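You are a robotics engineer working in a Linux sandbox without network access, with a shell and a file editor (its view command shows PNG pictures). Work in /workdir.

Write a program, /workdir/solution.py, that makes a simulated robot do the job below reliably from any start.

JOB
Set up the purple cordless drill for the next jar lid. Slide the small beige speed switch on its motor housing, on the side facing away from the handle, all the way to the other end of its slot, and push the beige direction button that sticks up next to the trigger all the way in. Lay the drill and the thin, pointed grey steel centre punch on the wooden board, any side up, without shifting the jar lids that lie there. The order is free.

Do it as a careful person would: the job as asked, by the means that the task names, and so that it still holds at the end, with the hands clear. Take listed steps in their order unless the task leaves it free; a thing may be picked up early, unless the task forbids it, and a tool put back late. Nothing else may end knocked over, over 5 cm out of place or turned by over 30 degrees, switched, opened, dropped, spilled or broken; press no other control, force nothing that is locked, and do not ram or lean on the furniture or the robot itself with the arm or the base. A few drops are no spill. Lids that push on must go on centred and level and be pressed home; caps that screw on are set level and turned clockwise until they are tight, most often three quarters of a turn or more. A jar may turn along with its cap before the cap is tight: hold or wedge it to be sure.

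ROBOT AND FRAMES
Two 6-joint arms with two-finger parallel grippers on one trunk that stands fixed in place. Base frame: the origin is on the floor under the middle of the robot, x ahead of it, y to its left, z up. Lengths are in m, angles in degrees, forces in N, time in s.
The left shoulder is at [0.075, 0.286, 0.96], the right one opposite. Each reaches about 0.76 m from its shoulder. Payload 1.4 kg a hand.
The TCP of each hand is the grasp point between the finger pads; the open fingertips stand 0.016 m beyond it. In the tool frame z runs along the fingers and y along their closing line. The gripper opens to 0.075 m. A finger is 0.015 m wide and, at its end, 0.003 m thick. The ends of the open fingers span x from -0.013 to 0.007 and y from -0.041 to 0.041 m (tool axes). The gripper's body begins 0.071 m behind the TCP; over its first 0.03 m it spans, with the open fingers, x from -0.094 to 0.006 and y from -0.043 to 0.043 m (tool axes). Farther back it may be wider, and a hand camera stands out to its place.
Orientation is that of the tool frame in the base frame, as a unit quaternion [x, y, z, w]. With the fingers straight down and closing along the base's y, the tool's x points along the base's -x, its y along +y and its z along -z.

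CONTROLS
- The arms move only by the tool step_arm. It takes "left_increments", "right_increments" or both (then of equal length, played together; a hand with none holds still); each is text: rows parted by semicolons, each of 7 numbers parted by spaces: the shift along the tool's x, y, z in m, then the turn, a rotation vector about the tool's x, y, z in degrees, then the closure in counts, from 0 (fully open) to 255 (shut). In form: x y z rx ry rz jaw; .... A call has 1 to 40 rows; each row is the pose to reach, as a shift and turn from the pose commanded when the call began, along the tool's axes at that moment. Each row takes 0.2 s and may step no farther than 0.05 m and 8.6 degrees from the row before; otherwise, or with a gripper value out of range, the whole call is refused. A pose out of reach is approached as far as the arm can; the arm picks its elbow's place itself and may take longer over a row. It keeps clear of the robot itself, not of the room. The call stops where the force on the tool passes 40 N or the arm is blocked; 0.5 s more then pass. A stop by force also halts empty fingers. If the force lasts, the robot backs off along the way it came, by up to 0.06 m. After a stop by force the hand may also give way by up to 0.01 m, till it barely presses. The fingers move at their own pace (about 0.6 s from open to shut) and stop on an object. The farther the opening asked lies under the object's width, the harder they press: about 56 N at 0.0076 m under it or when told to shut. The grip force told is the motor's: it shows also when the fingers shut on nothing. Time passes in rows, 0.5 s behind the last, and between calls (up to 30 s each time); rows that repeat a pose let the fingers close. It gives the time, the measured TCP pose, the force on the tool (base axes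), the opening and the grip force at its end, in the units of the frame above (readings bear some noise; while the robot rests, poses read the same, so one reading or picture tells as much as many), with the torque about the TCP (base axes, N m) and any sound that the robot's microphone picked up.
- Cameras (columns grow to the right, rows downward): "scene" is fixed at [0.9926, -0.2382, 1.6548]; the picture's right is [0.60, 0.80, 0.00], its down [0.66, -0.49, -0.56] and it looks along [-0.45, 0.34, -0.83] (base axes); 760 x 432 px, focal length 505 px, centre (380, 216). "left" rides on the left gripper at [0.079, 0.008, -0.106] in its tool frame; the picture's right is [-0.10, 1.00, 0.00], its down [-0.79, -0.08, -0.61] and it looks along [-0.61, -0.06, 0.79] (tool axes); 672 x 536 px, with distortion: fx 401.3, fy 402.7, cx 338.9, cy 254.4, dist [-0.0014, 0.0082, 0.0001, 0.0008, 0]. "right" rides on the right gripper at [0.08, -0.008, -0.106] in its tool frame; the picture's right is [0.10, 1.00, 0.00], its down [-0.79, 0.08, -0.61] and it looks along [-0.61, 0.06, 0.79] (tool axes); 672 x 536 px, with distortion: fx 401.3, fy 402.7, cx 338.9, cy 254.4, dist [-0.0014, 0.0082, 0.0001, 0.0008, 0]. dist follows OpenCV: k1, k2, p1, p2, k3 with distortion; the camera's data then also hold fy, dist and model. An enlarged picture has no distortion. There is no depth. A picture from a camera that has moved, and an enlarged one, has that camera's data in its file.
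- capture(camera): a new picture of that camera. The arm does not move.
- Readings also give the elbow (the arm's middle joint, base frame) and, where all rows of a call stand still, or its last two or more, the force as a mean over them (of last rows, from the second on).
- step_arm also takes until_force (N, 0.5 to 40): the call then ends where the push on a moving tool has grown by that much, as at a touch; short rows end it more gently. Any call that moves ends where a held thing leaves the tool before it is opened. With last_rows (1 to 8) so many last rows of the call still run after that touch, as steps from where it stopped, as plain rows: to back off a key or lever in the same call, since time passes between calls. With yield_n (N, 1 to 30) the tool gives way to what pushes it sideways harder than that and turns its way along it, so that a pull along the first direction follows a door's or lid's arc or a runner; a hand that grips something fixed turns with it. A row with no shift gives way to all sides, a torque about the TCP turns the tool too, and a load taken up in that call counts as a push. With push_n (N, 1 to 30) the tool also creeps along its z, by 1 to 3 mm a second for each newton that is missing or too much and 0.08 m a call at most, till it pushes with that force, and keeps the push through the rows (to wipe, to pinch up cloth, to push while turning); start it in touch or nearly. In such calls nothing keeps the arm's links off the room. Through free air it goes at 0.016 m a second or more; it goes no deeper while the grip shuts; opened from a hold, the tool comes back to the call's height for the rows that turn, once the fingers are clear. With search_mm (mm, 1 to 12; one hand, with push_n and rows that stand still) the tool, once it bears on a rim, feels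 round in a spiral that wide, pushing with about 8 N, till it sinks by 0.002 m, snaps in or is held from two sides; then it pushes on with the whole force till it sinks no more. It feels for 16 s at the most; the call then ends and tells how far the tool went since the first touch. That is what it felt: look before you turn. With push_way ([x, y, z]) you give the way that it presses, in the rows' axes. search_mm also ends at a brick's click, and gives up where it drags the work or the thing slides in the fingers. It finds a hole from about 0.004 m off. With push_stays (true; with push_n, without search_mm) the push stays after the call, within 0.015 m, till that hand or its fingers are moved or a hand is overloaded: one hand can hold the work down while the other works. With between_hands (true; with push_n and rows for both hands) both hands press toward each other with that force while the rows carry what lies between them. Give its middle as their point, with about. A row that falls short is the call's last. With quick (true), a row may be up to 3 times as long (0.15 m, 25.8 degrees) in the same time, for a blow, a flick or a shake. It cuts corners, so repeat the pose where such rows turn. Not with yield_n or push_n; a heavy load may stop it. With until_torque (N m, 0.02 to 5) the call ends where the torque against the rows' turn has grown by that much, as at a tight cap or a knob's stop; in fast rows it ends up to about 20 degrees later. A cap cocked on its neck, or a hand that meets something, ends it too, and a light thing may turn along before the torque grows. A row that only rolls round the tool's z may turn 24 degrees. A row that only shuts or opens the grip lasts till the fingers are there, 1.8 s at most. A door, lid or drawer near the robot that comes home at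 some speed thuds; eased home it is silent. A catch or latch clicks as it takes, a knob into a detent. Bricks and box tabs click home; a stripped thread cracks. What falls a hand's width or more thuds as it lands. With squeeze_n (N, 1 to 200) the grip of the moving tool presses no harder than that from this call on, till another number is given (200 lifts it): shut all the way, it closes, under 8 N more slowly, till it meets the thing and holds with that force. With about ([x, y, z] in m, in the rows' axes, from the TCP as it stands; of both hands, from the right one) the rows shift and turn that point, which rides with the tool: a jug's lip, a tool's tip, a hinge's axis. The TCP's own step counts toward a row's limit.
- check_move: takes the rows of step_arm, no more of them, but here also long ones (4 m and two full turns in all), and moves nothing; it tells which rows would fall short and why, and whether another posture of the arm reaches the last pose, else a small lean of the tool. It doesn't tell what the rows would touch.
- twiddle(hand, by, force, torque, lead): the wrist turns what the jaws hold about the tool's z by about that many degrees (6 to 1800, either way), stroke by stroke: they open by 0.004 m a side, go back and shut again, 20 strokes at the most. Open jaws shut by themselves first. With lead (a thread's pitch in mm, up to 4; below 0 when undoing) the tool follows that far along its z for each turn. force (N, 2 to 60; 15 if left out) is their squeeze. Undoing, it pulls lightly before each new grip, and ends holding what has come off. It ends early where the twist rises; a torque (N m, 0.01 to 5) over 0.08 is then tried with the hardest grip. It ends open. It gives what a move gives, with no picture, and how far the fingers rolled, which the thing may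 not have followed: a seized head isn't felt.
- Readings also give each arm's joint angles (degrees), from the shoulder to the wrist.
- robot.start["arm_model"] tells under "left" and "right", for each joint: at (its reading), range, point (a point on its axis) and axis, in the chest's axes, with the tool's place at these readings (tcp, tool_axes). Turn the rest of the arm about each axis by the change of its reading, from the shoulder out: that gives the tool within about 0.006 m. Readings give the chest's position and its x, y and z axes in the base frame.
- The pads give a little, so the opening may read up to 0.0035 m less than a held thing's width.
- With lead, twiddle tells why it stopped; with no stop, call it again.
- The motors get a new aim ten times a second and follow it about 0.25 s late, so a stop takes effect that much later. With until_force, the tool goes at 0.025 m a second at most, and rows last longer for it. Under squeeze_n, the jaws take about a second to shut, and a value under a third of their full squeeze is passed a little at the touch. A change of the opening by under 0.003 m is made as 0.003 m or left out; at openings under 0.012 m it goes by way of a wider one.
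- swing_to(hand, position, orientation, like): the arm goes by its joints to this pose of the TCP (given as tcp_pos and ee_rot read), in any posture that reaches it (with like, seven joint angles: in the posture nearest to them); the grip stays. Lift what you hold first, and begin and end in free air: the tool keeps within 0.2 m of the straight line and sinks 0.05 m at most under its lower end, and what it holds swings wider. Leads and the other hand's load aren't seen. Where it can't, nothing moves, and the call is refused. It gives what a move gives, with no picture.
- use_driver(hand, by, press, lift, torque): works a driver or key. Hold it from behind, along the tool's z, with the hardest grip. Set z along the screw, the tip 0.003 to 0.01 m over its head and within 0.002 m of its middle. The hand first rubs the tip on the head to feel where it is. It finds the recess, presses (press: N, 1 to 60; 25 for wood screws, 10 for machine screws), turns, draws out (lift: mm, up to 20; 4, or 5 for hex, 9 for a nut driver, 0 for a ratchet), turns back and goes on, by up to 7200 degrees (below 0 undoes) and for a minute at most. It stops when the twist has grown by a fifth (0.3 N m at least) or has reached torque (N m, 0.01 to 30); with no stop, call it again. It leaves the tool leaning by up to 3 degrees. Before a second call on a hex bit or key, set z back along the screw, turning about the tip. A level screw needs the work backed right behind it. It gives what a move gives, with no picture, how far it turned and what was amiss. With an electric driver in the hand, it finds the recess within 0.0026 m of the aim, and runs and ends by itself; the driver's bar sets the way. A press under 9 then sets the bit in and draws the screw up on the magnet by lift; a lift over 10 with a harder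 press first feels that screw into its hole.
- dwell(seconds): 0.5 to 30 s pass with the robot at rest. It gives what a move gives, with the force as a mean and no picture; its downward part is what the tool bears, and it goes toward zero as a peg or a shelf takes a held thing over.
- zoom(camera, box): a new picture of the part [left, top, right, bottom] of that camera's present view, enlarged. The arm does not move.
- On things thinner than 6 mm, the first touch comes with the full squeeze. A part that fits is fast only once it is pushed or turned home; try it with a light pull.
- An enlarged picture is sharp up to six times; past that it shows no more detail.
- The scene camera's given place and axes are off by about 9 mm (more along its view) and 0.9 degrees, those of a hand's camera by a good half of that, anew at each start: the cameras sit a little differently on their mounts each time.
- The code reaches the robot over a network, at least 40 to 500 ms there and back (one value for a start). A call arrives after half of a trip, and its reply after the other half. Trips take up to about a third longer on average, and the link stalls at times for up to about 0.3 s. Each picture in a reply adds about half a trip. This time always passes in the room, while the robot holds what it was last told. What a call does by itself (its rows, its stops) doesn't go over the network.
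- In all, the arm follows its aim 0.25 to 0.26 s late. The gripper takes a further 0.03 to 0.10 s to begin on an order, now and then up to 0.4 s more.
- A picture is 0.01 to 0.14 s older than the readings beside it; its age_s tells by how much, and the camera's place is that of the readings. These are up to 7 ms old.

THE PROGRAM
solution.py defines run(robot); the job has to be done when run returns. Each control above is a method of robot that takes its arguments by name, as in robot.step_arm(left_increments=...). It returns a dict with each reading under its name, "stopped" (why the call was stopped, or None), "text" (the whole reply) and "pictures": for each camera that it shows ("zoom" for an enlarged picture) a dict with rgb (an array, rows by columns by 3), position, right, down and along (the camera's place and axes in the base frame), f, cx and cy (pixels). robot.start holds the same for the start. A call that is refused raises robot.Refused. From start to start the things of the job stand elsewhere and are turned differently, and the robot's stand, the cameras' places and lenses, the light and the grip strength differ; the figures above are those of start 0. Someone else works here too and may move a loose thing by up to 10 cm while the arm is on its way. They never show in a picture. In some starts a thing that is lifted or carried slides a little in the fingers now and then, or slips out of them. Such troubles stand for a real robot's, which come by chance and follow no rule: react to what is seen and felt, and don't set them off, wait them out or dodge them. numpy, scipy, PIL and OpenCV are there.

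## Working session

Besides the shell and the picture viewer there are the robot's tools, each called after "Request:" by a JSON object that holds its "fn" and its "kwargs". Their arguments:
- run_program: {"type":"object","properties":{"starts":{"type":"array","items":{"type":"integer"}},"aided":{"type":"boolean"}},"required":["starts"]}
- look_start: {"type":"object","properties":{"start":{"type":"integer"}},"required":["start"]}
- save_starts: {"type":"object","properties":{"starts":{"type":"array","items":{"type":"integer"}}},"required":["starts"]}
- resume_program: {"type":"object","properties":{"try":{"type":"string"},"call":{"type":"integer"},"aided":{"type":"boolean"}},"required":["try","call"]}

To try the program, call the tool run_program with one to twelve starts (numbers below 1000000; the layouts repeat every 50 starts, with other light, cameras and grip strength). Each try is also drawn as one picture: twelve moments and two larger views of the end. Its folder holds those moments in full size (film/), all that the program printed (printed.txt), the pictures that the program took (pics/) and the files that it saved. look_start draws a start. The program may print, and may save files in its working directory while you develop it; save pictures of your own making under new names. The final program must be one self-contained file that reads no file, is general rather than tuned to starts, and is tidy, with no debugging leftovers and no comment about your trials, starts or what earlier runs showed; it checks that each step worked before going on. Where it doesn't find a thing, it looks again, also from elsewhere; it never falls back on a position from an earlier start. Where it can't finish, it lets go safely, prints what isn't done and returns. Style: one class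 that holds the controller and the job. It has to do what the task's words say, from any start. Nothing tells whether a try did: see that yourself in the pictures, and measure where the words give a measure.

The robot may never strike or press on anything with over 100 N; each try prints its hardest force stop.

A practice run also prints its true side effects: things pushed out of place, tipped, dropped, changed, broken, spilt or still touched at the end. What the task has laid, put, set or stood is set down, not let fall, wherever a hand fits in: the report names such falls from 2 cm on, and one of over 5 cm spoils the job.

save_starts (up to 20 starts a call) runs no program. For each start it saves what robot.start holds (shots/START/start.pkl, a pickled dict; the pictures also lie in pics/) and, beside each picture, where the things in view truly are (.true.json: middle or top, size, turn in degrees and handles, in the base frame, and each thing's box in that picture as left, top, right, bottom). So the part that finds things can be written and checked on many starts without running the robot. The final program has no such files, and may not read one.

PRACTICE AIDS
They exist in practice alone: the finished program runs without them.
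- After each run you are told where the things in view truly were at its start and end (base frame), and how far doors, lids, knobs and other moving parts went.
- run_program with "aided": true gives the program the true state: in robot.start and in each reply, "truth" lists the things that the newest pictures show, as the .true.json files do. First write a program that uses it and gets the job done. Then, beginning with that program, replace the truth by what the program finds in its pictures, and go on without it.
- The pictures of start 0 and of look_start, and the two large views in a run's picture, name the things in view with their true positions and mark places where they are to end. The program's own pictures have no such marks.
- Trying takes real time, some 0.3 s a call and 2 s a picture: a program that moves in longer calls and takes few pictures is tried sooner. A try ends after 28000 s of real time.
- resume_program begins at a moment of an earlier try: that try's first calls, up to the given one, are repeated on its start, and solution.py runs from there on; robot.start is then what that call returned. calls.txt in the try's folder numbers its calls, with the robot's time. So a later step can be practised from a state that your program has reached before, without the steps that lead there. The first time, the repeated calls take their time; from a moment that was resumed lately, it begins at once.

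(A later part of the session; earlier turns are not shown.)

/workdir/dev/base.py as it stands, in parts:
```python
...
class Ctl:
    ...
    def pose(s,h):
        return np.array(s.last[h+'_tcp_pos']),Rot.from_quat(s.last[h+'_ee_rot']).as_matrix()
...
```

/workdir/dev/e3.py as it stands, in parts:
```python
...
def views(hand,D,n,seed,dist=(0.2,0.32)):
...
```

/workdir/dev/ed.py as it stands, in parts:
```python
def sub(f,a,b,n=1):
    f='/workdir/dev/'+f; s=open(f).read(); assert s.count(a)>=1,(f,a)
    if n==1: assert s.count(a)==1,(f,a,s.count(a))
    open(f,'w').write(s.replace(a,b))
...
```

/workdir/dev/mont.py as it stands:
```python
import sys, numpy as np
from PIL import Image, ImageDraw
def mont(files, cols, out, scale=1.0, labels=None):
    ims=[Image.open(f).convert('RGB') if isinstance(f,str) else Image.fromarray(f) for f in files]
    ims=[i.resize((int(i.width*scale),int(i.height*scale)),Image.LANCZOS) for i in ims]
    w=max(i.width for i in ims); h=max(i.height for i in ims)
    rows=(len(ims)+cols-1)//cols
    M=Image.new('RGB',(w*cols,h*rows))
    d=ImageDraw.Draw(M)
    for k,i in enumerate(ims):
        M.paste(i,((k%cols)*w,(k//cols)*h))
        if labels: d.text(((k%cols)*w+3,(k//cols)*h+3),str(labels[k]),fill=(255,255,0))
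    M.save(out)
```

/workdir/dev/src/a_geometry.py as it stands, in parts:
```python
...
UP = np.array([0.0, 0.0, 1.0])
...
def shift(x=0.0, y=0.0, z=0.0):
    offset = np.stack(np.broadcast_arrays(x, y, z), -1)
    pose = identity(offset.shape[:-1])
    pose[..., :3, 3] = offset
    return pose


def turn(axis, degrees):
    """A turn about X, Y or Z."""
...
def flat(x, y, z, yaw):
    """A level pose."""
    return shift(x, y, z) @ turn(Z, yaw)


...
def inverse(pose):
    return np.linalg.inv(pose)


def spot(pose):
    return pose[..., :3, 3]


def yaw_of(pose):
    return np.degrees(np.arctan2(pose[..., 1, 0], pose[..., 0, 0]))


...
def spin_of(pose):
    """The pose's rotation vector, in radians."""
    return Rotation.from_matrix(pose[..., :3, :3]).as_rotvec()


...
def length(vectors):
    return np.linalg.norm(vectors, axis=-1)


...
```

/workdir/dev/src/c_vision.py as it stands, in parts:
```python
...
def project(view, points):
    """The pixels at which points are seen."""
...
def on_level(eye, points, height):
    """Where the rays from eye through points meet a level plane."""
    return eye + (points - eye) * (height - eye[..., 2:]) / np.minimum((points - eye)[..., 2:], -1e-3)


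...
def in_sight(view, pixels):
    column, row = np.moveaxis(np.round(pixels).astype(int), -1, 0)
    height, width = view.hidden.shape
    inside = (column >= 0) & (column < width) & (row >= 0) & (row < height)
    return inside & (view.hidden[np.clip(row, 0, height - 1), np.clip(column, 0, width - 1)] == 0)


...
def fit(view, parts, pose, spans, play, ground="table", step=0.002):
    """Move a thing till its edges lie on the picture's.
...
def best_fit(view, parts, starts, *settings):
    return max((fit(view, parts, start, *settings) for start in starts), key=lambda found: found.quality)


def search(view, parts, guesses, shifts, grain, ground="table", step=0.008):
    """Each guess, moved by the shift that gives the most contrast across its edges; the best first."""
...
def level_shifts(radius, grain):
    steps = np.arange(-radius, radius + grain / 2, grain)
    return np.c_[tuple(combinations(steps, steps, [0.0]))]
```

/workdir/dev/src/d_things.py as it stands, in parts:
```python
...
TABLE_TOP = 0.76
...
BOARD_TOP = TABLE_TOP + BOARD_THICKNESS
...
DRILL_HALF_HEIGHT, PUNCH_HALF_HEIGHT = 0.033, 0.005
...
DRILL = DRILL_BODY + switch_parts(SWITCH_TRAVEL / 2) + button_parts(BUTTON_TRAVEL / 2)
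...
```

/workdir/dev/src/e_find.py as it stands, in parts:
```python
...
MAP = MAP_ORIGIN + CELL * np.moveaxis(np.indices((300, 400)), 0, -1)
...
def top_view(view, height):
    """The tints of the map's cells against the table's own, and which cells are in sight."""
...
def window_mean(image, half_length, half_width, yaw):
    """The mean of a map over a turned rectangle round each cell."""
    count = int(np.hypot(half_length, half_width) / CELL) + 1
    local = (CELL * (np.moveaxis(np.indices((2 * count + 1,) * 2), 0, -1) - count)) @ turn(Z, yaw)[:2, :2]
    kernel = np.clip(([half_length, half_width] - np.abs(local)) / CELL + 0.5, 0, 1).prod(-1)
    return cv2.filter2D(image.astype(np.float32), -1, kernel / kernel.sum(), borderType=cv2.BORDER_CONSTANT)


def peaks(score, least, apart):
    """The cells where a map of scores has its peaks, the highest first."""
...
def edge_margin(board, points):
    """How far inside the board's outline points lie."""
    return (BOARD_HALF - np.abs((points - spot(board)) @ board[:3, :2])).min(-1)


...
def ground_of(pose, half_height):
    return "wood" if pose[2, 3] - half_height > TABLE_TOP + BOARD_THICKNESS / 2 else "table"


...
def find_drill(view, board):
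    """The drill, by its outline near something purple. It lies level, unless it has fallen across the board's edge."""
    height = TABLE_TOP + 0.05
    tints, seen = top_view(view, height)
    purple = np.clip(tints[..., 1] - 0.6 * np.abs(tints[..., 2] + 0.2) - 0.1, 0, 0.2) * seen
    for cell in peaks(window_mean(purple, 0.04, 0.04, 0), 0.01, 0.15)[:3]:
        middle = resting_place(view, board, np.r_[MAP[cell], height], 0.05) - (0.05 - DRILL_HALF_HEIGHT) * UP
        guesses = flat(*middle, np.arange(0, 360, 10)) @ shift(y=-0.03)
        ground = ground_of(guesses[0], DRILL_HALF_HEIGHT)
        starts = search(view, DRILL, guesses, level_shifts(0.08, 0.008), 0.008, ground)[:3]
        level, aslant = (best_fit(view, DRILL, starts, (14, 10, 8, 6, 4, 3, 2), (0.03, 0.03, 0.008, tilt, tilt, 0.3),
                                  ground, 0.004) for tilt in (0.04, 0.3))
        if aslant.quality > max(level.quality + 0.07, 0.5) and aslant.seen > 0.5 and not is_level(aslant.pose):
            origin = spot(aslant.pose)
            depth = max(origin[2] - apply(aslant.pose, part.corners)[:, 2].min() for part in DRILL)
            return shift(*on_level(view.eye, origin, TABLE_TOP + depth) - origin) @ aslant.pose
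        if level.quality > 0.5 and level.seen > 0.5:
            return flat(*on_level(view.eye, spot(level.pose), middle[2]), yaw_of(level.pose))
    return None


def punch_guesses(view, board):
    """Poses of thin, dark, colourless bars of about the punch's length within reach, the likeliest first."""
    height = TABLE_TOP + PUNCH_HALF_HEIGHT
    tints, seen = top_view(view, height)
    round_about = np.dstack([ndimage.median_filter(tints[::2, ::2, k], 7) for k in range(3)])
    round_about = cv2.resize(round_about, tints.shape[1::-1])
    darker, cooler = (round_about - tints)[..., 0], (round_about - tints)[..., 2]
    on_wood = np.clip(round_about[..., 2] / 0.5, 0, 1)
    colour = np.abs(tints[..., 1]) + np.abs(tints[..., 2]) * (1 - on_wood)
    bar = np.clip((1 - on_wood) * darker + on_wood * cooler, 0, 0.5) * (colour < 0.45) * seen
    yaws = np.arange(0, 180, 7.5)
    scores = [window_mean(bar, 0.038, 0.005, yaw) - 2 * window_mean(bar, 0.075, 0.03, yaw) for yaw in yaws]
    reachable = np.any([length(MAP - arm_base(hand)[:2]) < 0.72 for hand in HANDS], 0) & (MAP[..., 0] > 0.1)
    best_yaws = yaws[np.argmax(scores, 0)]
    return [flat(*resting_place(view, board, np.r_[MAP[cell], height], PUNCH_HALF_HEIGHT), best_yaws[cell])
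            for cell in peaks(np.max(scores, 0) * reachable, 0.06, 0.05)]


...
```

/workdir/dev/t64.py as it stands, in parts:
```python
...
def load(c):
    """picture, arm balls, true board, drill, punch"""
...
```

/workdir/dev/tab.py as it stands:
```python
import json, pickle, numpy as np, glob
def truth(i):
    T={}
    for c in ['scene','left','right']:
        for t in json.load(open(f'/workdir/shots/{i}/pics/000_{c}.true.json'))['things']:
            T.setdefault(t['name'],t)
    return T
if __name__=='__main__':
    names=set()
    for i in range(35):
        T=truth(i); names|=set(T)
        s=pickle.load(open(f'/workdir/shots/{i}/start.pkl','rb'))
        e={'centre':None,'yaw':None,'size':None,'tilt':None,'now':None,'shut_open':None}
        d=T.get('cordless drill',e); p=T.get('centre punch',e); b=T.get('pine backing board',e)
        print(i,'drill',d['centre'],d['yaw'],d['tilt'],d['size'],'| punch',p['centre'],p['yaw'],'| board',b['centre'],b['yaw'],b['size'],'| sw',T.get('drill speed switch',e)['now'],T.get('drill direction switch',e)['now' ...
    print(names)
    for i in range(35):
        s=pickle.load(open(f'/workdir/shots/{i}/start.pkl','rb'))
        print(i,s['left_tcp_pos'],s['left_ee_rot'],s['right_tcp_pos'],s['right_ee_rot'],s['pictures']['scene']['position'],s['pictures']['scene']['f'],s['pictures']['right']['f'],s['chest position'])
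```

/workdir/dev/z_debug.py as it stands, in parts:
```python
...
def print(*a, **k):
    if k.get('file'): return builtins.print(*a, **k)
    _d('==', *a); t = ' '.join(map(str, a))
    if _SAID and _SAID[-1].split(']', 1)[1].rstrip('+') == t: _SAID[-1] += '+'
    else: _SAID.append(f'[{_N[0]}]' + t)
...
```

```bash
cd /workdir/dev; cat > t80.py <<'E'
from lib import *
V=pickle.load(open('/tmp/views.pkl','rb'))
def variant(view,k):
    if k==0: rgb=view.rgb
    elif k==1: rgb=cv2.erode(view.rgb,np.ones((2,2),np.uint8))
    elif k==2: rgb=cv2.erode(view.rgb,cv2.getStructuringElement(cv2.MORPH_CROSS,(3,3)))
    elif k==3: rgb=cv2.erode(view.rgb,None)
    elif k==4: rgb=(view.rgb//2+cv2.erode(view.rgb,None)//2)
    return SimpleNamespace(**{**vars(view),'rgb':rgb,'blurs':{}})
R={k:[] for k in range(5)}; N=[]
for name,view,board,L,d,P in V:
    if P is None or not in_sight(view,project(view,spot(P))): continue
    N.append(name)
    for k in R:
        G=punch_guesses(variant(view,k),board); r=[i for i,g in enumerate(G) if length(spot(g-P))<0.045]
        R[k].append(r[0] if r else 99)
for k in R:
    r=np.array(R[k]); print(k,len(r),np.bincount(np.minimum(r,13)),[(N[i],r[i]) for i in np.nonzero(r>4)[0]])
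E
time python3 t80.py
```

```text
0 214 [136  43  16  10   3   2   2   1   0   0   0   0   0   1] [('44', np.int64(6)), ('102', np.int64(6)), ('124', np.int64(5)), ('125', np.int64(5)), ('163', np.int64(99)), ('191', np.int64(7))]
1 214 [166  31  10   5   1   1] [('41', np.int64(5))]
2 214 [179  20   9   2   1   1   1   0   1] [('103', np.int64(6)), ('120', np.int64(5)), ('145', np.int64(8))]
3 214 [151  28  14   4   6   2   2   1   1   1   1   1   0   2] [('1', np.int64(9)), ('43', np.int64(7)), ('103', np.int64(10)), ('120', np.int64(6)), ('140', np.int64(5)), ('143', np.int64(5)), ('145', np.int64(13)), ('175', np.int64(11)), ('187', np.int64(8)), ('037_start442675', np.int64(99)), ('037_start764797', np.int64(6))]
4 214 [147  44  16   4   3] []
real	6m58.257s
user	6m21.816s
sys	0m17.225s
```

```bash
cd /workdir/dev; cat > /tmp/e1.py <<'E'
from ed import *
sub(F,'''    height = TABLE_TOP + PUNCH_HALF_HEIGHT
    tints, seen = top_view(view, height)
    round_about''','''    height = TABLE_TOP + PUNCH_HALF_HEIGHT
    bold = cv2.erode(view.rgb, np.ones((2, 2), np.uint8))  # a glinting shank is dark only at its edges
    tints, seen = top_view(SimpleNamespace(**dict(vars(view), rgb=bold, blurs={})), height)
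    round_about''')
E
cat ed.py; PYTHONPATH=. python3 /tmp/e1.py; grep -n "bold" src/*.py
cat > t81.py <<'E'
from lib import *
V=pickle.load(open('/tmp/views.pkl','rb'))
ims=[]
for name,view,board,L,d,P in V:
    if d is None:
        print(name); im=view.rgb.copy(); im[view.hidden>0]=im[view.hidden>0]//2+np.uint8([100,0,0]); ims.append(cv2.resize(im,(760,432)))
cv2.imwrite('../view/t81.png',np.vstack(ims)[...,::-1])
E
python3 t81.py
```

```text
def sub(f,a,b,n=1):
    f='/workdir/dev/'+f; s=open(f).read(); assert s.count(a)>=1,(f,a)
    if n==1: assert s.count(a)==1,(f,a,s.count(a))
    open(f,'w').write(s.replace(a,b))
def cut(f,a,b,new):
    f='/workdir/dev/'+f; s=open(f).read(); i=s.index(a); j=s.index(b,i); open(f,'w').write(s[:i]+new+s[j:])
G='src/g_job.py'; P='src/f_plan.py'; F='src/e_find.py'; V='src/c_vision.py'; A='src/b_arm.py'; D='src/d_things.py'; Z='z_debug.py'
src/e_find.py:160:    bold = cv2.erode(view.rgb, np.ones((2, 2), np.uint8))  # a glinting shank is dark only at its edges
src/e_find.py:161:    tints, seen = top_view(SimpleNamespace(**dict(vars(view), rgb=bold, blurs={})), height)
029_start88e
030_start830620e
```

View /workdir/view/t81.png

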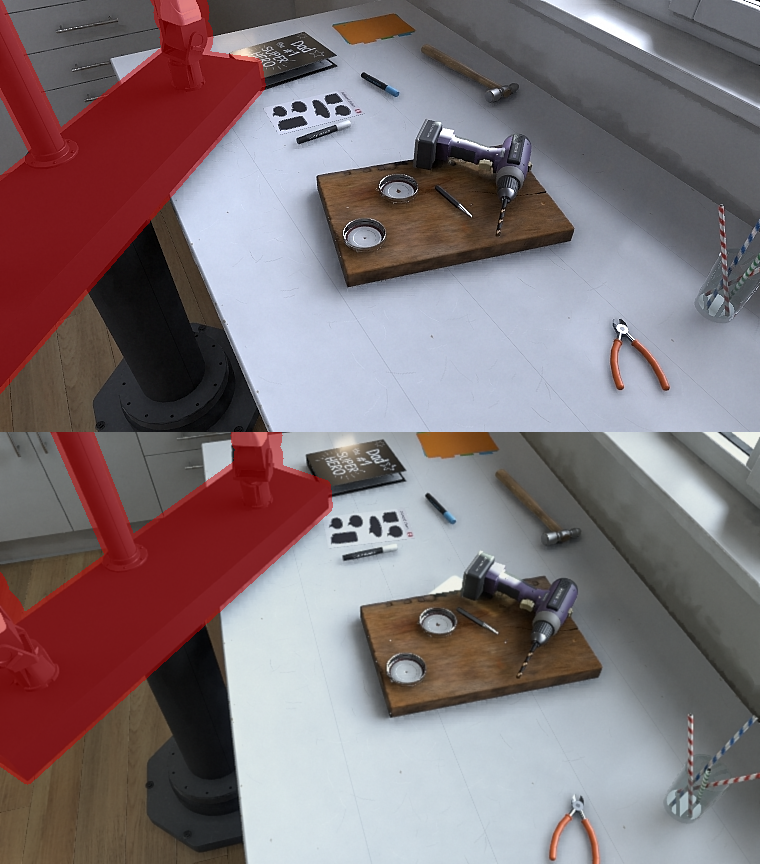

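```bash
cd /workdir/dev; cat src/d_things.py; cat > t82.py <<'E'
from lib import *
V=pickle.load(open('/tmp/views.pkl','rb'))
V=[v for v in V if v[4] is None]; pickle.dump(V,open('/tmp/v2.pkl','wb'))
for name,view,board,L,d,P in V:
    height = TABLE_TOP + 0.05
    tints, seen = top_view(view, height)
    purple = np.clip(tints[..., 1] - 0.6 * np.abs(tints[..., 2] + 0.2) - 0.1, 0, 0.2) * seen
    W=window_mean(purple, 0.04, 0.04, 0); print(name,W.max(),spot(board),yaw_of(board))
    for cell in peaks(W, 0.01, 0.15)[:3]:
        p=np.r_[MAP[cell], height]
        print(' margin',edge_margin(board,on_level(view.eye,p,BOARD_TOP+.05)))
        for top in (TABLE_TOP,BOARD_TOP):
            middle = on_level(view.eye,p,top+.05) - (0.05 - DRILL_HALF_HEIGHT) * UP
            guesses = flat(*middle, np.arange(0, 360, 10)) @ shift(y=-0.03)
            ground = ground_of(guesses[0], DRILL_HALF_HEIGHT)
            starts = search(view, DRILL, guesses, level_shifts(0.08, 0.008), 0.008, ground)[:3]
            l=best_fit(view, DRILL, starts, (14, 10, 8, 6, 4, 3, 2), (0.03, 0.03, 0.008, .04, .04, 0.3),ground, 0.004)
            print('  ',ground,l.quality,l.seen,spot(l.pose).round(3),yaw_of(l.pose))
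E
python3 t82.py; grep -n "drill" ../runs/030_start830620/detail.txt | tail -8
```

```text
# ------------------------------------------------------------------------------- shapes of the things

TABLE_TOP = 0.76
BOARD_HALF, BOARD_THICKNESS = np.array([0.205, 0.134]), 0.033
BOARD_TOP = TABLE_TOP + BOARD_THICKNESS
LID_RADIUS, LID_HEIGHT = 0.036, 0.016
DRILL_HALF_HEIGHT, PUNCH_HALF_HEIGHT = 0.033, 0.005
SWITCH_TRAVEL, BUTTON_TRAVEL = 9.0, 8.0  # mm


def switch_parts(slid):
    """The speed switch, slid by so many mm from the front end of its slot."""
    return [solid("beige", block((6.2 - slid, 22.2 - slid), (86.5, 92.1), (-6.4, 6.4), 1)),
            solid("beige", block((12.8 - slid, 15.6 - slid), (88, 95.1), (-8.5, 8.5), 1))]


def button_parts(pushed):
    """The direction button, pushed in by so many mm."""
    return [solid("beige", block((1.1, 11.7), (25.3, 32.4), (8, 25.7 - pushed), 1.5))]


# The drill lies on its side: x runs toward the bit, y from the battery to the motor, z up.
BIT = solid("black", lathe([(114.2, 3.6), (209.5, 3.6)], 60.5, 8))
DRILL_BODY = [
    solid("black", lathe([(-67.1, 19.4), (-62.5, 25.1), (-57.2, 26.9), (-49.5, 28.4)], 60.5)),  # end cap
    solid("purple", lathe([(-49.5, 28.4), (-10.2, 28.2), (33.6, 27.7), (46.7, 24.9)], 60.5)),  # motor housing
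    solid("grey", lathe([(46.7, 24.9), (64.7, 24.2), (69.7, 20.9)], 60.5)),  # collar
    solid("black", lathe([(69.7, 17.2), (96.1, 17.2), (100.2, 16.0)], 60.5, 16)),  # chuck
    solid("steel", lathe([(100.2, 16.0), (114.2, 11.5)], 60.5, 16)),  # nose
    BIT,
    solid("black", block((-46.8, 41.3), (48.5, 72.5), (23.1, 32.7), 3)),  # upper pad
    solid("black", block((-46.8, 41.3), (48.5, 72.5), (-32.7, -23.1), 3)),  # lower pad
    solid("purple", loft([(14.3, -20.9, 13.6, 20), (-20.4, -30.1, 13.2, 21), (-62.3, -43.8, 5.6, 20)])),  # handle
    solid("purple", loft([(14.3, -20.9, 13.6, 20), (40, -22, 24, 21)])),  # neck
    solid("purple", block((-45.1, 9.4), (-91.3, -65.7), (-19.9, 19.9), 2)),  # foot
    solid("black", block((-47.7, 35.8), (-124.5, -91.3), (-32.7, 32.7), 4)),  # battery
    solid("grey", block((-48.2, 36.3), (-124.6, -121.5), (-33, 33), 1.5)),  # sole
    solid("beige", block((19.5, 31.9), (-1.5, 22.1), (-6.9, 6.9), 1.5)),  # trigger
]
DRILL = DRILL_BODY + switch_parts(SWITCH_TRAVEL / 2) + button_parts(BUTTON_TRAVEL / 2)
# The punch's frame lies in the middle of its shank, with x toward the point.
PUNCH = [solid("steel", lathe([(-34, 4.5), (-28, 5.7), (31, 5.7), (34, 5.0)], sides=6)),
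         solid("steel", lathe([(34, 4.4), (68, 1.1)], sides=12))]
BOARD = [solid("wood", block((-205, 205), (-134, 134), (-33, 0)))]
PLATFORM = solid("black", block((-80, 161), (-431, 431), (799, 863)))  # carries the arms
MAST = solid("black", [(y, z, x) for x, y, z in lathe([(863, 25.5), (1500, 25.5)], -49, 16)])


def gripper_parts(opening):
    """The gripper in the tool frame; only its fingertips have a known outline."""
    tip = [(4.6, 0, 15.7), (-6.1, 0, 16), (5.5, 0.8, 16), (5.5, 2.7, 15.5), (-6.1, 2.7, 16),
           (6, 0, -12), (6, 7.15, -12), (-28.4, 0, -12), (-28.4, 7.15, -12)]
    root = np.vstack([block((-29, 7), (-1, 8), (-10, -9)), block((-94, 7), (-1, 26), (-69, -55))])
    fingers = [solid(tint, [(x, side * (y + 500 * opening), z) for x, y, z in corners])
               for tint, corners in (("black", tip), ("unknown", root)) for side in (-1, 1)]
    return fingers + [solid("unknown", block((-94, 12), (-48, 48), (-85, -67)))]


029_start88e 0.059956532 [0.647 0.148 0.793] 30.987279363846884
 margin 0.08700826438417127
   table 0.5676274944567627 1.0 [0.709 0.28  0.812] -91.69058200237173
   wood 0.49445676274944567 1.0 [0.709 0.261 0.826] -91.61158797817393
030_start830620e 0.0675558 [0.642 0.228 0.793] 43.425955121061016
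 margin 0.07781279913503952
   table 0.4933920704845815 1.0 [0.692 0.373 0.804] -89.09398059329392
   wood 0.48672566371681414 1.0 [0.696 0.348 0.825] -88.87589552804687
168:  fit drill q 0.57 seen 0.80 moved [1 1 2] [ 0.1 -0.1  0.3] at [415 -64 792]
172:  fit drill q 0.65 seen 0.77 moved [1 1 1] [-0.3 -0.3 -0.3] at [416 -64 793]
182:  fit drill q 0.59 seen 0.82 moved [ 3 -1  0] [-0.7 -0.2  0.5] at [419 -65 793]
205:SURVEY [('B', [642, 231, 793], 44), ('drill', [417, -66, 793], -167), ('punch', [620, 265, 798], -13)] lids 2
206:== drill l78 c9
212:  fit drill q 0.71 seen 0.73 moved [  4 -13   3] [-0.6 -0.2 -1.4] at [421 -79 796]
215:  fit drill q 0.68 seen 0.57 moved [0 0 1] [-0.1 -0.1  0.1] at [421 -78 796]
267:SURVEY [('B', [642, 231, 793], 44), ('drill', [704, 340, 826], -90), ('punch', [616, 266, 798], -13)] lids 4
```

```bash
cd /workdir/dev; cat > t83.py <<'E'
from lib import *
from multiprocessing import Pool
V=pickle.load(open('/tmp/views.pkl','rb'))
def one(i):
    name,view,board,L,d,P=V[i]
    if d is None: return None
    view.hidden[:]=0
    ground=ground_of(d,DRILL_HALF_HEIGHT)
    S=((14, 10, 8, 6, 4, 3, 2), (0.03, 0.03, 0.008, .04, .04, 0.3),ground, 0.004)
    t=fit(view,DRILL,d,*S).quality
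    guesses=d@shift(y=.03)@turn(Z,np.arange(30,340,20))@shift(y=-.03)
    st=search(view,DRILL,guesses,level_shifts(.08,.008),.008,ground)[:3]
    F=[fit(view,DRILL,s,*S) for s in st]
    F=[f.quality for f in F if length(spot(f.pose-d))>.02 or length(spin_of(f.pose@inverse(d)))>.2]
    view.blurs={}
    return name,t,max(F+[0])
R=[r for r in Pool(2).map(one,range(len(V)),4) if r]
t=np.array([r[1] for r in R]); f=np.array([r[2] for r in R])
print(np.percentile(t,[0,1,5,25,50]).round(2),np.percentile(f,[50,75,95,99,100]).round(2))
print([(r[0],round(r[1],2)) for r in R if r[1]<.56]); print([(r[0],round(r[2],2)) for r in R if r[2]>.36])
E
time python3 t83.py
```

```text
[0.52 0.55 0.6  0.67 0.71] [0.21 0.24 0.27 0.31 0.36]
[('026_start66e', np.float64(0.55)), ('028_start88e', np.float64(0.52)), ('037_start15543e', np.float64(0.54)), ('037_start559344e', np.float64(0.54))]
[]
real	1m50.022s
user	3m9.907s
sys	0m6.509s
```

```bash
cd /workdir/dev; cat src/a_geometry.py src/b_arm.py
```

```text
"""Set a cordless drill's speed switch and direction button, and lay it and a centre punch on a board.

Poses are 4 x 4 arrays, and most functions also take whole stacks of them. Lengths are in m and
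angles in degrees; only the shapes of things are written in mm.
"""
import copy
import re
from contextlib import suppress
from types import SimpleNamespace

import cv2
import numpy as np
from scipy import ndimage
from scipy.spatial import ConvexHull
from scipy.spatial.transform import Rotation

# ---------------------------------------------------------------------------------------- geometry

X, Y, Z = 0, 1, 2
UP = np.array([0.0, 0.0, 1.0])
FINGERS_DOWN = np.diag([-1.0, 1.0, -1.0, 1.0])


def identity(shape=()):
    return np.broadcast_to(np.eye(4), shape + (4, 4)).copy()


def shift(x=0.0, y=0.0, z=0.0):
    offset = np.stack(np.broadcast_arrays(x, y, z), -1)
    pose = identity(offset.shape[:-1])
    pose[..., :3, 3] = offset
    return pose


def turn(axis, degrees):
    """A turn about X, Y or Z."""
    angle = np.radians(degrees)
    pose = identity(np.shape(angle))
    i, j = (axis + 1) % 3, (axis + 2) % 3
    pose[..., i, i] = pose[..., j, j] = np.cos(angle)
    pose[..., j, i], pose[..., i, j] = np.sin(angle), -np.sin(angle)
    return pose


def make_pose(position, rotation):
    pose = shift(*position)
    pose[:3, :3] = rotation.as_matrix()
    return pose


def flat(x, y, z, yaw):
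    """A level pose."""
    return shift(x, y, z) @ turn(Z, yaw)


def pointing(heading, tilt, side=0.0):
    """The tool with its fingers leaning by tilt toward heading, and by side across it."""
    return turn(Z, heading) @ turn(X, side) @ turn(Y, -np.asarray(tilt)) @ FINGERS_DOWN


def inverse(pose):
    return np.linalg.inv(pose)


def spot(pose):
    return pose[..., :3, 3]


def yaw_of(pose):
    return np.degrees(np.arctan2(pose[..., 1, 0], pose[..., 0, 0]))


def is_level(pose):
    return pose[2, 2] > 0.99


def spin_of(pose):
    """The pose's rotation vector, in radians."""
    return Rotation.from_matrix(pose[..., :3, :3]).as_rotvec()


def apply(pose, points):
    """Points that are given in a pose's frame, in the frame around it."""
    points = np.asarray(points, float)
    if points.ndim == 1:
        return pose[..., :3, :3] @ points + spot(pose)
    return points @ np.swapaxes(pose[..., :3, :3], -1, -2) + spot(pose)[..., None, :]


def length(vectors):
    return np.linalg.norm(vectors, axis=-1)


def unit(vectors):
    return vectors / np.maximum(length(vectors), 1e-12)[..., None]


def between(start, end, shares):
    """Poses on the straight way from start to end."""
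    shares = np.asarray(shares, float)[:, None]
    spin = Rotation.from_rotvec(shares * spin_of(inverse(start) @ end))
    poses = shift(*(spot(start) + shares * (spot(end) - spot(start))).T)
    poses[:, :3, :3] = start[:3, :3] @ spin.as_matrix()
    return poses


def combinations(*values):
    """Every combination of the given values, as one flat array for each."""
    return [grid.ravel() for grid in np.meshgrid(*values, indexing="ij")]


# ------------------------------------------------------------------------------------------- robot

HANDS = ("left", "right")
OTHER = {"left": "right", "right": "left"}
OUTWARD = {"left": 1.0, "right": -1.0}
SHOULDER, UPPER_ARM, FOREARM, WRIST, FOREARM_CRANK = 0.02, 0.264, 0.2522, 0.074, 13.76
WRIST_TO_TCP = np.array([0.0439, 0.0, 0.1663])
JOINT_AXES = (Z, Y, Y, Y, X, Z)
JOINT_LOW = np.array([-145.0, -60.0, -90.0, -88.0, -88.0, -118.0])
JOINT_HIGH = np.array([145.0, 118.0, 161.0, 88.0, 88.0, 118.0])
JOINT_STIFFNESS = np.array([80.0, 80.0, 80.0, 10.0, 10.0, 10.0])  # N m / rad
FULL_OPENING = 0.075
HAND_CAMERA = np.array([0.08, 0.0, -0.106])


def arm_base(hand):
    return np.array([0.06, 0.3 * OUTWARD[hand], 0.96])


def solve_joints(hand, tool):
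    """Joint angles for tool poses, and how much farther the arm could still stretch."""
    x, y, z = np.moveaxis(apply(tool, -WRIST_TO_TCP) - arm_base(hand), -1, 0)
    heading = np.arctan2(y, x)
    axes = tool[..., :3, :3]
    ahead = np.cos(heading)[..., None] * axes[..., 0, :] + np.sin(heading)[..., None] * axes[..., 1, :]
    across = np.cos(heading)[..., None] * axes[..., 1, :] - np.sin(heading)[..., None] * axes[..., 0, :]
    pitch = np.arctan2(-axes[..., 2, 2], ahead[..., 2])
    yaw = -np.arcsin(np.clip(across[..., 2], -1, 1))
    roll = np.arctan2(across[..., 0], across[..., 1])
    out, up = np.hypot(x, y) - SHOULDER - WRIST * np.cos(pitch), z + WRIST * np.sin(pitch)
    span = np.hypot(out, up)
    elbow = np.arccos(np.clip((span**2 - UPPER_ARM**2 - FOREARM**2) / (2 * UPPER_ARM * FOREARM), -1, 0.997))
    shoulder = np.arctan2(out, up) - np.arctan2(FOREARM * np.sin(elbow), UPPER_ARM + FOREARM * np.cos(elbow))
    wrist = pitch + np.radians(90 - FOREARM_CRANK) - shoulder - elbow
    return np.degrees(np.stack([heading, shoulder, elbow, wrist, yaw, roll], -1)), UPPER_ARM + FOREARM - span


def joint_frames(hand, joints):
    """The frames of the six joints and, last, of the tool."""
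    links = (shift(*arm_base(hand)), shift(x=SHOULDER), shift(z=UPPER_ARM),
             shift(z=FOREARM) @ turn(Y, FOREARM_CRANK), shift(z=WRIST), identity())
    frames = [identity()]
    for link, axis, angle in zip(links, JOINT_AXES, np.moveaxis(joints, -1, 0)):
        frames.append(frames[-1] @ link @ turn(axis, angle))
    return frames[1:] + [frames[-1] @ shift(*WRIST_TO_TCP)]


def within_reach(hand, tools):
    """Tool poses as near to these as the joints allow; they give up their orientation rather than their place."""
    nearest = tools
    for _ in range(4):
        nearest = shift(*spot(tools - nearest).T) @ nearest
        nearest = joint_frames(hand, np.clip(solve_joints(hand, nearest)[0], JOINT_LOW + 1, JOINT_HIGH - 1))[-1]
    return nearest


def bent(hand, tool, force, point=None):
    """The pose to command so that the soft arm, resting at tool, exerts force at point."""
    joints = solve_joints(hand, tool)[0]
    frames = joint_frames(hand, joints)
    point = spot(tool) if point is None else point
    torques = [np.sum(np.cross(point - spot(frame), force) * frame[..., :3, axis], -1)
               for frame, axis in zip(frames, JOINT_AXES)]
    yielded = joints + np.degrees(np.stack(torques, -1) / JOINT_STIFFNESS)
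    return tool @ inverse(frames[-1]) @ joint_frames(hand, yielded)[-1]


def hand_balls(opening):
    """Balls (x, y, z, radius) in the tool frame that cover the hand, the two fingertips first."""
    half = 500 * opening
    finger = [(0, 1 + half, 12, 4), (2, 3 + half, -12, 5), (-25, 3 + half, -12, 5), (-6, 9 + half, -40, 12),
              (-44, 9 + half, -42, 12), (-4, 40, -74, 16), (-44, 40, -74, 16), (-84, 40, -74, 16)]
    balls = [(x, side * y, z, r) for x, y, z, r in finger for side in (-1, 1)]
    balls += [(-4, 0, -76, 14), (-84, 0, -76, 14), (-44, 0, -112, 35), (-44, 0, -166, 42),
              (15, 0, -125, 10), (50, 0, -125, 10), (85, 0, -115, 25)]
    return np.array(balls) / 1000


def moved_balls(pose, balls):
    centres = apply(pose, balls[:, :3])
    return np.concatenate([centres, np.broadcast_to(balls[:, 3:], centres.shape[:-1] + (1,))], -1)


def arm_balls(hand, tool, opening):
    """Balls in the base frame that cover the whole arm."""
    frames = joint_frames(hand, solve_joints(hand, tool)[0])
    upper_arm = [(0, 0, UPPER_ARM * share, 0.04) for share in np.linspace(0, 1, 6)]
    forearm = [(0.055 * (share - 1), 0, FOREARM * share, 0.043) for share in np.linspace(0.1, 1, 6)]
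    wrist = [(0, 0, 0.035, 0.04), (-0.06, 0, WRIST, 0.04)]
    chain = [moved_balls(frame, np.array(balls)) for frame, balls in zip(frames[1:], (upper_arm, forearm, wrist))]
    return np.concatenate(chain + [moved_balls(tool, hand_balls(opening))], -2)


def ball_gap(first, second):
    apart = length(first[..., :, None, :3] - second[..., None, :, :3])
    return (apart - first[..., :, None, 3] - second[..., None, :, 3]).min((-1, -2))
```

```bash
cd /workdir/dev; cat > /tmp/e2.py <<'E'
from ed import *
sub(F,"if level.quality > 0.5 and level.seen > 0.5:","if level.quality > 0.44 and level.seen > 0.5:")
E
PYTHONPATH=. python3 /tmp/e2.py; sed -n 1,290p src/f_plan.py
```

```text
# ---------------------------------------------------------------------------------- ways to handle them

STANDOFF = 0.1  # a hand lines up this far back along its fingers
FINGERTIP = np.array([0.0, 0.0, 0.016])
HANDLE_YAW = 78.0


def make_grip(point, heading, pinch, tilts, costs, hanging, side=0.0, creep=0.0):
    """A way to hold a thing: the fingers' pinch lies on its point.

    The thing can pivot about the closing line, so it may be taken and set down at any of the tilts.
    In the air it hangs as if it had been taken at the tilt called hanging, and as it is set
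    down it swings back by creep.
    """
    return SimpleNamespace(point=np.array(point), heading=heading, pinch=np.array(pinch), side=side,
                           tilts=np.array(tilts, float), costs=np.array(costs, float), hanging=hanging,
                           overshoot=turn(Z, heading) @ shift(x=creep) @ turn(Z, -heading))


def tool_of(grip, stance):
    """The tool's pose for a stance: the pinch's x, y and z, the heading and the tilt."""
    x, y, z, heading, tilt = np.moveaxis(np.asarray(stance), -1, 0)
    return shift(x, y, z) @ pointing(heading, tilt, grip.side) @ shift(*-grip.pinch)


def stance_of(grip, pose, tilt):
    return np.r_[apply(pose, grip.point), yaw_of(pose) + grip.heading, tilt]


def tool_on(grip, tilt):
    """The tool's pose in the frame of the thing that it grips."""
    return tool_of(grip, stance_of(grip, identity(), tilt))


def on_handle(along):
    """A point on the middle line of the drill's handle."""
    return apply(flat(-0.0035, 0.0007, 0, HANDLE_YAW), [along, 0, 0])


def pressing_tools():
    """Poses of the shut fingers on top of the direction button, in the drill's frame, and their costs."""
    heading, tilt = combinations(np.arange(0, 360, 45), (0, 10, 20))
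    aim = shift(0.0064, 0.0278 - 0.0016 * np.abs(np.sin(np.radians(heading))), 0.0257)
    return aim @ pointing(heading, tilt) @ shift(-0.0002 * tilt, 0, -FINGERTIP[2]), tilt / 15


def sliding_tools(way):
    """Poses in the drill's frame with the fingers' sloped edge on the housing, to push the switch that way along x."""
    swing, lean = combinations((0, -15, 15), (0, -15, 15))
    aim = shift(0.0097 - 0.0235 * way, 0.0885, 0)
    return aim @ pointing(swing - 90, 40, lean) @ shift(0.0123, 0, -0.0082), (np.abs(swing) + np.abs(lean)) / 12


# The handle is gripped with the hand leaning from the motor's or from the battery's side.
FROM_MOTOR = make_grip(on_handle(-0.032), HANDLE_YAW - 180, (-0.006, 0, 0.001), (0, 10, 20, 30, 38),
                       (0, 0, 0.3, 0.8, 2), hanging=-8, creep=-0.009)
FROM_BATTERY = make_grip(on_handle(-0.023), HANDLE_YAW, (-0.005, 0, 0.002), (20, 28, 35, 42, 48),
                         (1.2, 0.5, 0, 0.5, 3), hanging=52, creep=0.014)
COLLAR_GRIPS = [
    make_grip((0.059, 0.0605, 0), heading, (-0.002, 0, 0.004), [tilt], [(side / 12)**2 + tilt / 40], tilt, side)
    for heading, tilts in ((180, (10, 20, 30, 38)), (0, (0, 15)))
    for tilt, side in zip(*combinations(tilts, (0, -10, 10, -16, 16)))]
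SHANK_GRIPS = [
    make_grip((0.003, 0, -PUNCH_HALF_HEIGHT), heading, FINGERTIP + (0.006 * np.sign(tilt), -0.00015 * side, 0),
              [tilt], [abs(tilt) / 25 + (side / 12)**2], tilt, side)
    for heading, tilt, side in zip(*combinations((0, 180), (-22, -10, 0, 15, 30, 38), (0, -12, 12, -24, 24)))]

DRILL_THING = SimpleNamespace(
    name="drill", parts=DRILL, grips=[FROM_MOTOR, FROM_BATTERY], fit=fit_drill_near,
    least_quality=(0.35, 0.35),  # of a fit from the standoff, and of one from nearer
    opening=FULL_OPENING, release=0.062, held_width=(0.034, 0.056),
    hover=0.0,  # the hand stops so high over its grip and feels its way down from there
    weight=10.5, mass_centre=np.array([0.015, 0.01, 0]), droop=10.0,
    half_height=DRILL_HALF_HEIGHT, middle=np.zeros(3),
    feet=np.array([(-30, 60, 0), (35, 60, 0), (0, -97, 0)]) / 1000,
    balls=np.array([(-40, 60, 0, 31), (0, 60, 0, 33), (40, 60, 0, 30), (85, 60, 0, 19), (0, 5, 0, 26),
                    (-12, -40, 0, 25), (-24, -100, 0, 34), (12, -100, 0, 34),
                    *((x, 60, 0, 8) for x in range(115, 210, 15))]) / 1000)
PUNCH_THING = SimpleNamespace(
    name="punch", parts=PUNCH, grips=SHANK_GRIPS, fit=fit_punch,
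    least_quality=(0.4, 0.3),
    opening=0.028, release=0.024, held_width=(0.005, 0.0118),
    hover=0.014,
    weight=0.5, mass_centre=np.zeros(3), droop=0.0,
    half_height=PUNCH_HALF_HEIGHT, middle=np.array([0.017, 0, 0]),
    feet=np.array([(-34, 0, 0), (60, 0, 0)]) / 1000,
    balls=np.array([(x, 0, 0, 7) for x in range(-28, 65, 15)]) / 1000)

# ----------------------------------------------------------------------------------------------- planning

HOPELESS = 60.0  # the cost from which a plan isn't tried
NO_WAY = 2 * HOPELESS  # the same for a whole chain of steps
CARRY_COST = 3.0


def risk(slack, scale):
    """The cost of having only so much room to spare."""
    return 3 * np.exp(np.minimum(-slack / scale, 3)) + 15 * (slack < 0)


def prism(area, top, bottom=0.0, pad=0.0):
    """An upright obstacle over an area of the map."""
    return SimpleNamespace(distance=distance_to(area), top=top, bottom=bottom, pad=pad)


def discs(centres, radius):
    area = np.zeros(MAP.shape[:2], bool)
    for centre in centres:
        area |= length(MAP - centre[:2]) < radius
    return area


def footprint(parts, pose):
    return area_under(*(apply(pose, part.corners) for part in parts))


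def fixed_obstacles():
    return {"table": prism(np.ones(MAP.shape[:2], bool), TABLE_TOP),
            "platform": prism(area_under(PLATFORM.corners), PLATFORM.corners[:, 2].max(), pad=0.012,
                              bottom=PLATFORM.corners[:, 2].min()),
            "posts": prism(discs([arm_base(hand) for hand in HANDS] + [MAST.corners.mean(0)], 0.055), 2.0, BOARD_TOP)}


def obstacles_in(scene):
    """Everything that a hand or a carried thing could hit, as named upright prisms."""
    drill, punch = scene.poses["drill"], scene.poses["punch"]
    body = [part for part in DRILL if part is not BIT]
    return {**fixed_obstacles(),
            "clutter": prism(scene.clutter, TABLE_TOP + 0.022),
            "board": prism(footprint(BOARD, scene.board), BOARD_TOP),
            "lids": prism(discs(scene.lids, LID_RADIUS), BOARD_TOP + LID_HEIGHT, pad=0.008),
            "drill": prism(footprint(body, drill), drill[2, 3] + DRILL_HALF_HEIGHT),
            "drill bit": prism(footprint([BIT], drill), drill[2, 3] + 0.004),
            "punch": prism(footprint(PUNCH, punch), punch[2, 3] + PUNCH_HALF_HEIGHT)}


def lids_on(board, views, earlier):
    """The lids in these views, and those that were seen earlier and may be hidden now."""
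    candidates = [lid for view in views for lid in find_lids(view, board)]
    candidates += [apply(board @ inverse(earlier.board), lid) for lid in earlier.lids]
    return [lid for count, lid in enumerate(candidates)
            if all(length(lid - other) > 1.5 * LID_RADIUS for other in candidates[:count])]


def make_scene(earlier, views, board, drill, punch):
    """All that planning needs to know of the table: what lies where, and what can bear a thing."""
    if earlier.board is not None:
        board = board @ turn(Z, 180 * (board[:3, 0] @ earlier.board[:3, 0] < 0))
    bare = seen = behind_things = False
    for view in views:
        things = copy.copy(view)
        things.hidden = np.zeros_like(view.hidden)
        for parts, pose in ((DRILL, drill), (PUNCH, punch), (BOARD, board)):
            hide_parts(things, parts, pose, 3)
        covered = sample(things.hidden, project(view, map_points(TABLE_TOP))) > 0
        bare_here, seen_here = bare_table(view)
        bare, seen, behind_things = bare | bare_here, seen | seen_here & ~covered, behind_things | covered
    table = table_outline(bare | behind_things & ~seen)
    shaded = distance_to(footprint(DRILL, drill) | footprint(BOARD, board)) < 0.025
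    clutter = ndimage.binary_erosion(table, iterations=3) & seen & ~bare & ~shaded
    scene = SimpleNamespace(board=board, lids=lids_on(board, views, earlier), poses={"drill": drill, "punch": punch},
                            failures=earlier.failures, bare=bare,
                            clutter=ndimage.binary_opening(clutter, np.ones((2, 2))),
                            support={TABLE_TOP: distance_to(~table) - 0.03,
                                     BOARD_TOP: edge_margin(board, map_points(BOARD_TOP)) - 0.008})
    scene.obstacles = obstacles_in(scene)
    return scene


def without(scene, thing):
    """The scene as it will be once a thing is out of the way."""
    scene = copy.copy(scene)
    scene.obstacles = {name: obstacle for name, obstacle in scene.obstacles.items() if not name.startswith(thing.name)}
    return scene


def all_but(scene, thing):
    return list(without(scene, thing).obstacles.values())


def above(obstacles, level):
    return [obstacle for obstacle in obstacles if obstacle.top > level + 0.002]


def clearance(obstacles, balls, from_above=False):
    """The least gap between sets of balls and obstacles, in space or as seen from above."""
    cells, z = cells_of(balls), balls[..., 2]
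    gap = np.full(z.shape, np.inf)
    for obstacle in obstacles:
        rise = 0 if from_above else np.maximum(np.maximum(z - obstacle.top, obstacle.bottom - z), 0)
        gap = np.minimum(gap, np.hypot(obstacle.distance[cells], rise) - obstacle.pad)
    return (gap - balls[..., 3]).min(-1)


def reach_risk(hand, tools):
    """The cost of tool poses near the ends of the arm's reach or of its joints' ranges."""
    joints, stretch = solve_joints(hand, tools)
    room = np.minimum(joints - JOINT_LOW, JOINT_HIGH - joints).min(-1)
    return risk(stretch - 0.002, 0.008) + risk(room - 1, 5) + HOPELESS * ((stretch < 0) | (room < 0))


def approach_risk(scene, hand, tools, opening, obstacles, lift=0.0):
    """The cost of bringing a hand to poses along its fingers. Poses where it has failed cost more."""
    back = tools @ shift(z=-STANDOFF)
    total = np.maximum(reach_risk(hand, tools), reach_risk(hand, back))
    reached = total < HOPELESS
    balls = hand_balls(opening)
    stages = (shift(z=lift) @ tools[reached], tools[reached] @ shift(z=-STANDOFF / 2), back[reached])
    total[reached] += risk(np.min([clearance(obstacles, moved_balls(stage, balls)) for stage in stages], 0), 0.01)
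    for failed in scene.failures[hand]:
        apart = length(spot(tools) - spot(failed)) / 0.05 + length(tools[..., :3, 2] - failed[:3, 2]) / 0.3
        total += 4 * np.exp(-apart - length(tools[..., :3, 0] - failed[:3, 0]))
    return total


def grip_risks(scene, thing, hand, grip, poses, opening=None):
    """The cost of gripping a thing at each of its poses, with each tilt."""
    tools = poses[..., None, :, :] @ np.array([tool_on(grip, tilt) for tilt in grip.tilts])
    return grip.costs + approach_risk(scene, hand, tools, opening or thing.opening, all_but(scene, thing), thing.hover)


def level_under(thing, poses):
    return np.where(poses[..., 2, 3] - thing.half_height > TABLE_TOP + BOARD_THICKNESS / 2, BOARD_TOP, TABLE_TOP)


def goal_risk(scene, thing, poses):
    """The cost of leaving a thing at poses. Best is the middle of the board, toward its end without lids."""
    lids_end = np.sign(sum(apply(inverse(scene.board), lid)[0] for lid in scene.lids))
    local = apply(inverse(scene.board) @ poses, thing.middle)[..., :2] + (0.05 * lids_end, 0)
    margin = ((0.13, 0.11) - np.abs(local)).min(-1)
    on_board = edge_margin(scene.board, apply(poses, thing.feet)).min(-1) > -0.01
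    on_board &= level_under(thing, poses) == BOARD_TOP
    return np.where(on_board, 8 * np.exp(-np.maximum(margin, 0) / 0.015) - 400 * np.minimum(margin, 0), np.inf)


def resting_risk(scene, thing, level, poses, reserved=()):
    """The cost of a thing lying at poses near the edge of what bears it, or near other things."""
    support = scene.support[level][cells_of(apply(poses, thing.feet))].min(-1)
    gap = clearance(above(all_but(scene, thing), level) + list(reserved), moved_balls(poses, thing.balls), True)
    return risk(support, 0.012) + risk(gap, 0.016)


def make_places(poses, costs):
    """Poses to bring a thing to. What it costs to set it down there is kept in setting once it is known."""
    return SimpleNamespace(poses=poses, costs=costs, setting={})


def resting_places(scene, thing, level, grain, reserved=()):
    """Poses in which a thing can lie on the table or the board, and what each costs."""
    yaws = np.arange(0, 360, 3 + 450 * grain)
    if level == BOARD_TOP:
        x, y, yaw = combinations(np.arange(-0.18, 0.18, grain), np.arange(-0.12, 0.12, grain), yaws)
        poses = scene.board @ flat(x, y, thing.half_height, yaw)
    else:
        x, y, yaw = combinations(np.arange(0.24, 0.68, grain), np.arange(-0.4, 0.41, grain), yaws)
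        poses = flat(x, y, level + thing.half_height, yaw)
    poses = poses[scene.support[level][cells_of(apply(poses, thing.feet))].min(-1) > 0]
    poses = poses[np.any([length(spot(poses) - arm_base(hand)) < 0.75 for hand in HANDS], 0)]
    costs = resting_risk(scene, thing, level, poses, reserved)
    return poses[costs < 10], costs[costs < 10]


def goal_places(scene, thing, grain, reserved=()):
    poses, costs = resting_places(scene, thing, BOARD_TOP, grain, reserved)
    costs = costs + goal_risk(scene, thing, poses)
    return make_places(poses[costs < 25], costs[costs < 25])


def setting_risks(scene, thing, hand, grip, places):
    """The cost of setting a thing down at each place with a grip, and the best tilt for it."""
    if (hand, id(grip)) not in places.setting:
        risks = grip_risks(scene, thing, hand, grip, places.poses @ grip.overshoot, thing.release)
        places.setting[hand, id(grip)] = places.costs + risks.min(-1), grip.tilts[risks.argmin(-1)]
    return places.setting[hand, id(grip)]


def hanging_poses(thing, grip, tools):
    """How a thing hangs in the fingers at these tool poses: level across, and with its front end drooping."""
    pivot = flat(*grip.point, HANDLE_YAW)
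    droop = pivot @ turn(X, [0.0, thing.droop]) @ inverse(pivot)
    return (tools @ inverse(tool_on(grip, grip.hanging)))[..., None, :, :] @ droop


def route_ends(option, index):
    """The first and the last stance of a carry, with headings that the wrist can turn between."""
    ends = np.array([stance_of(option.grip, option.start, option.take_tilt),
                     stance_of(option.grip, option.goals[index] @ option.grip.overshoot, option.set_tilts[index])])
    bearings = np.degrees(np.arctan2(*(ends[:, :2] - arm_base(option.hand)[:2]).T[::-1]))
    ends[:, 3] = bearings + (ends[:, 3] - bearings + 180) % 360 - 180
    return ends
```

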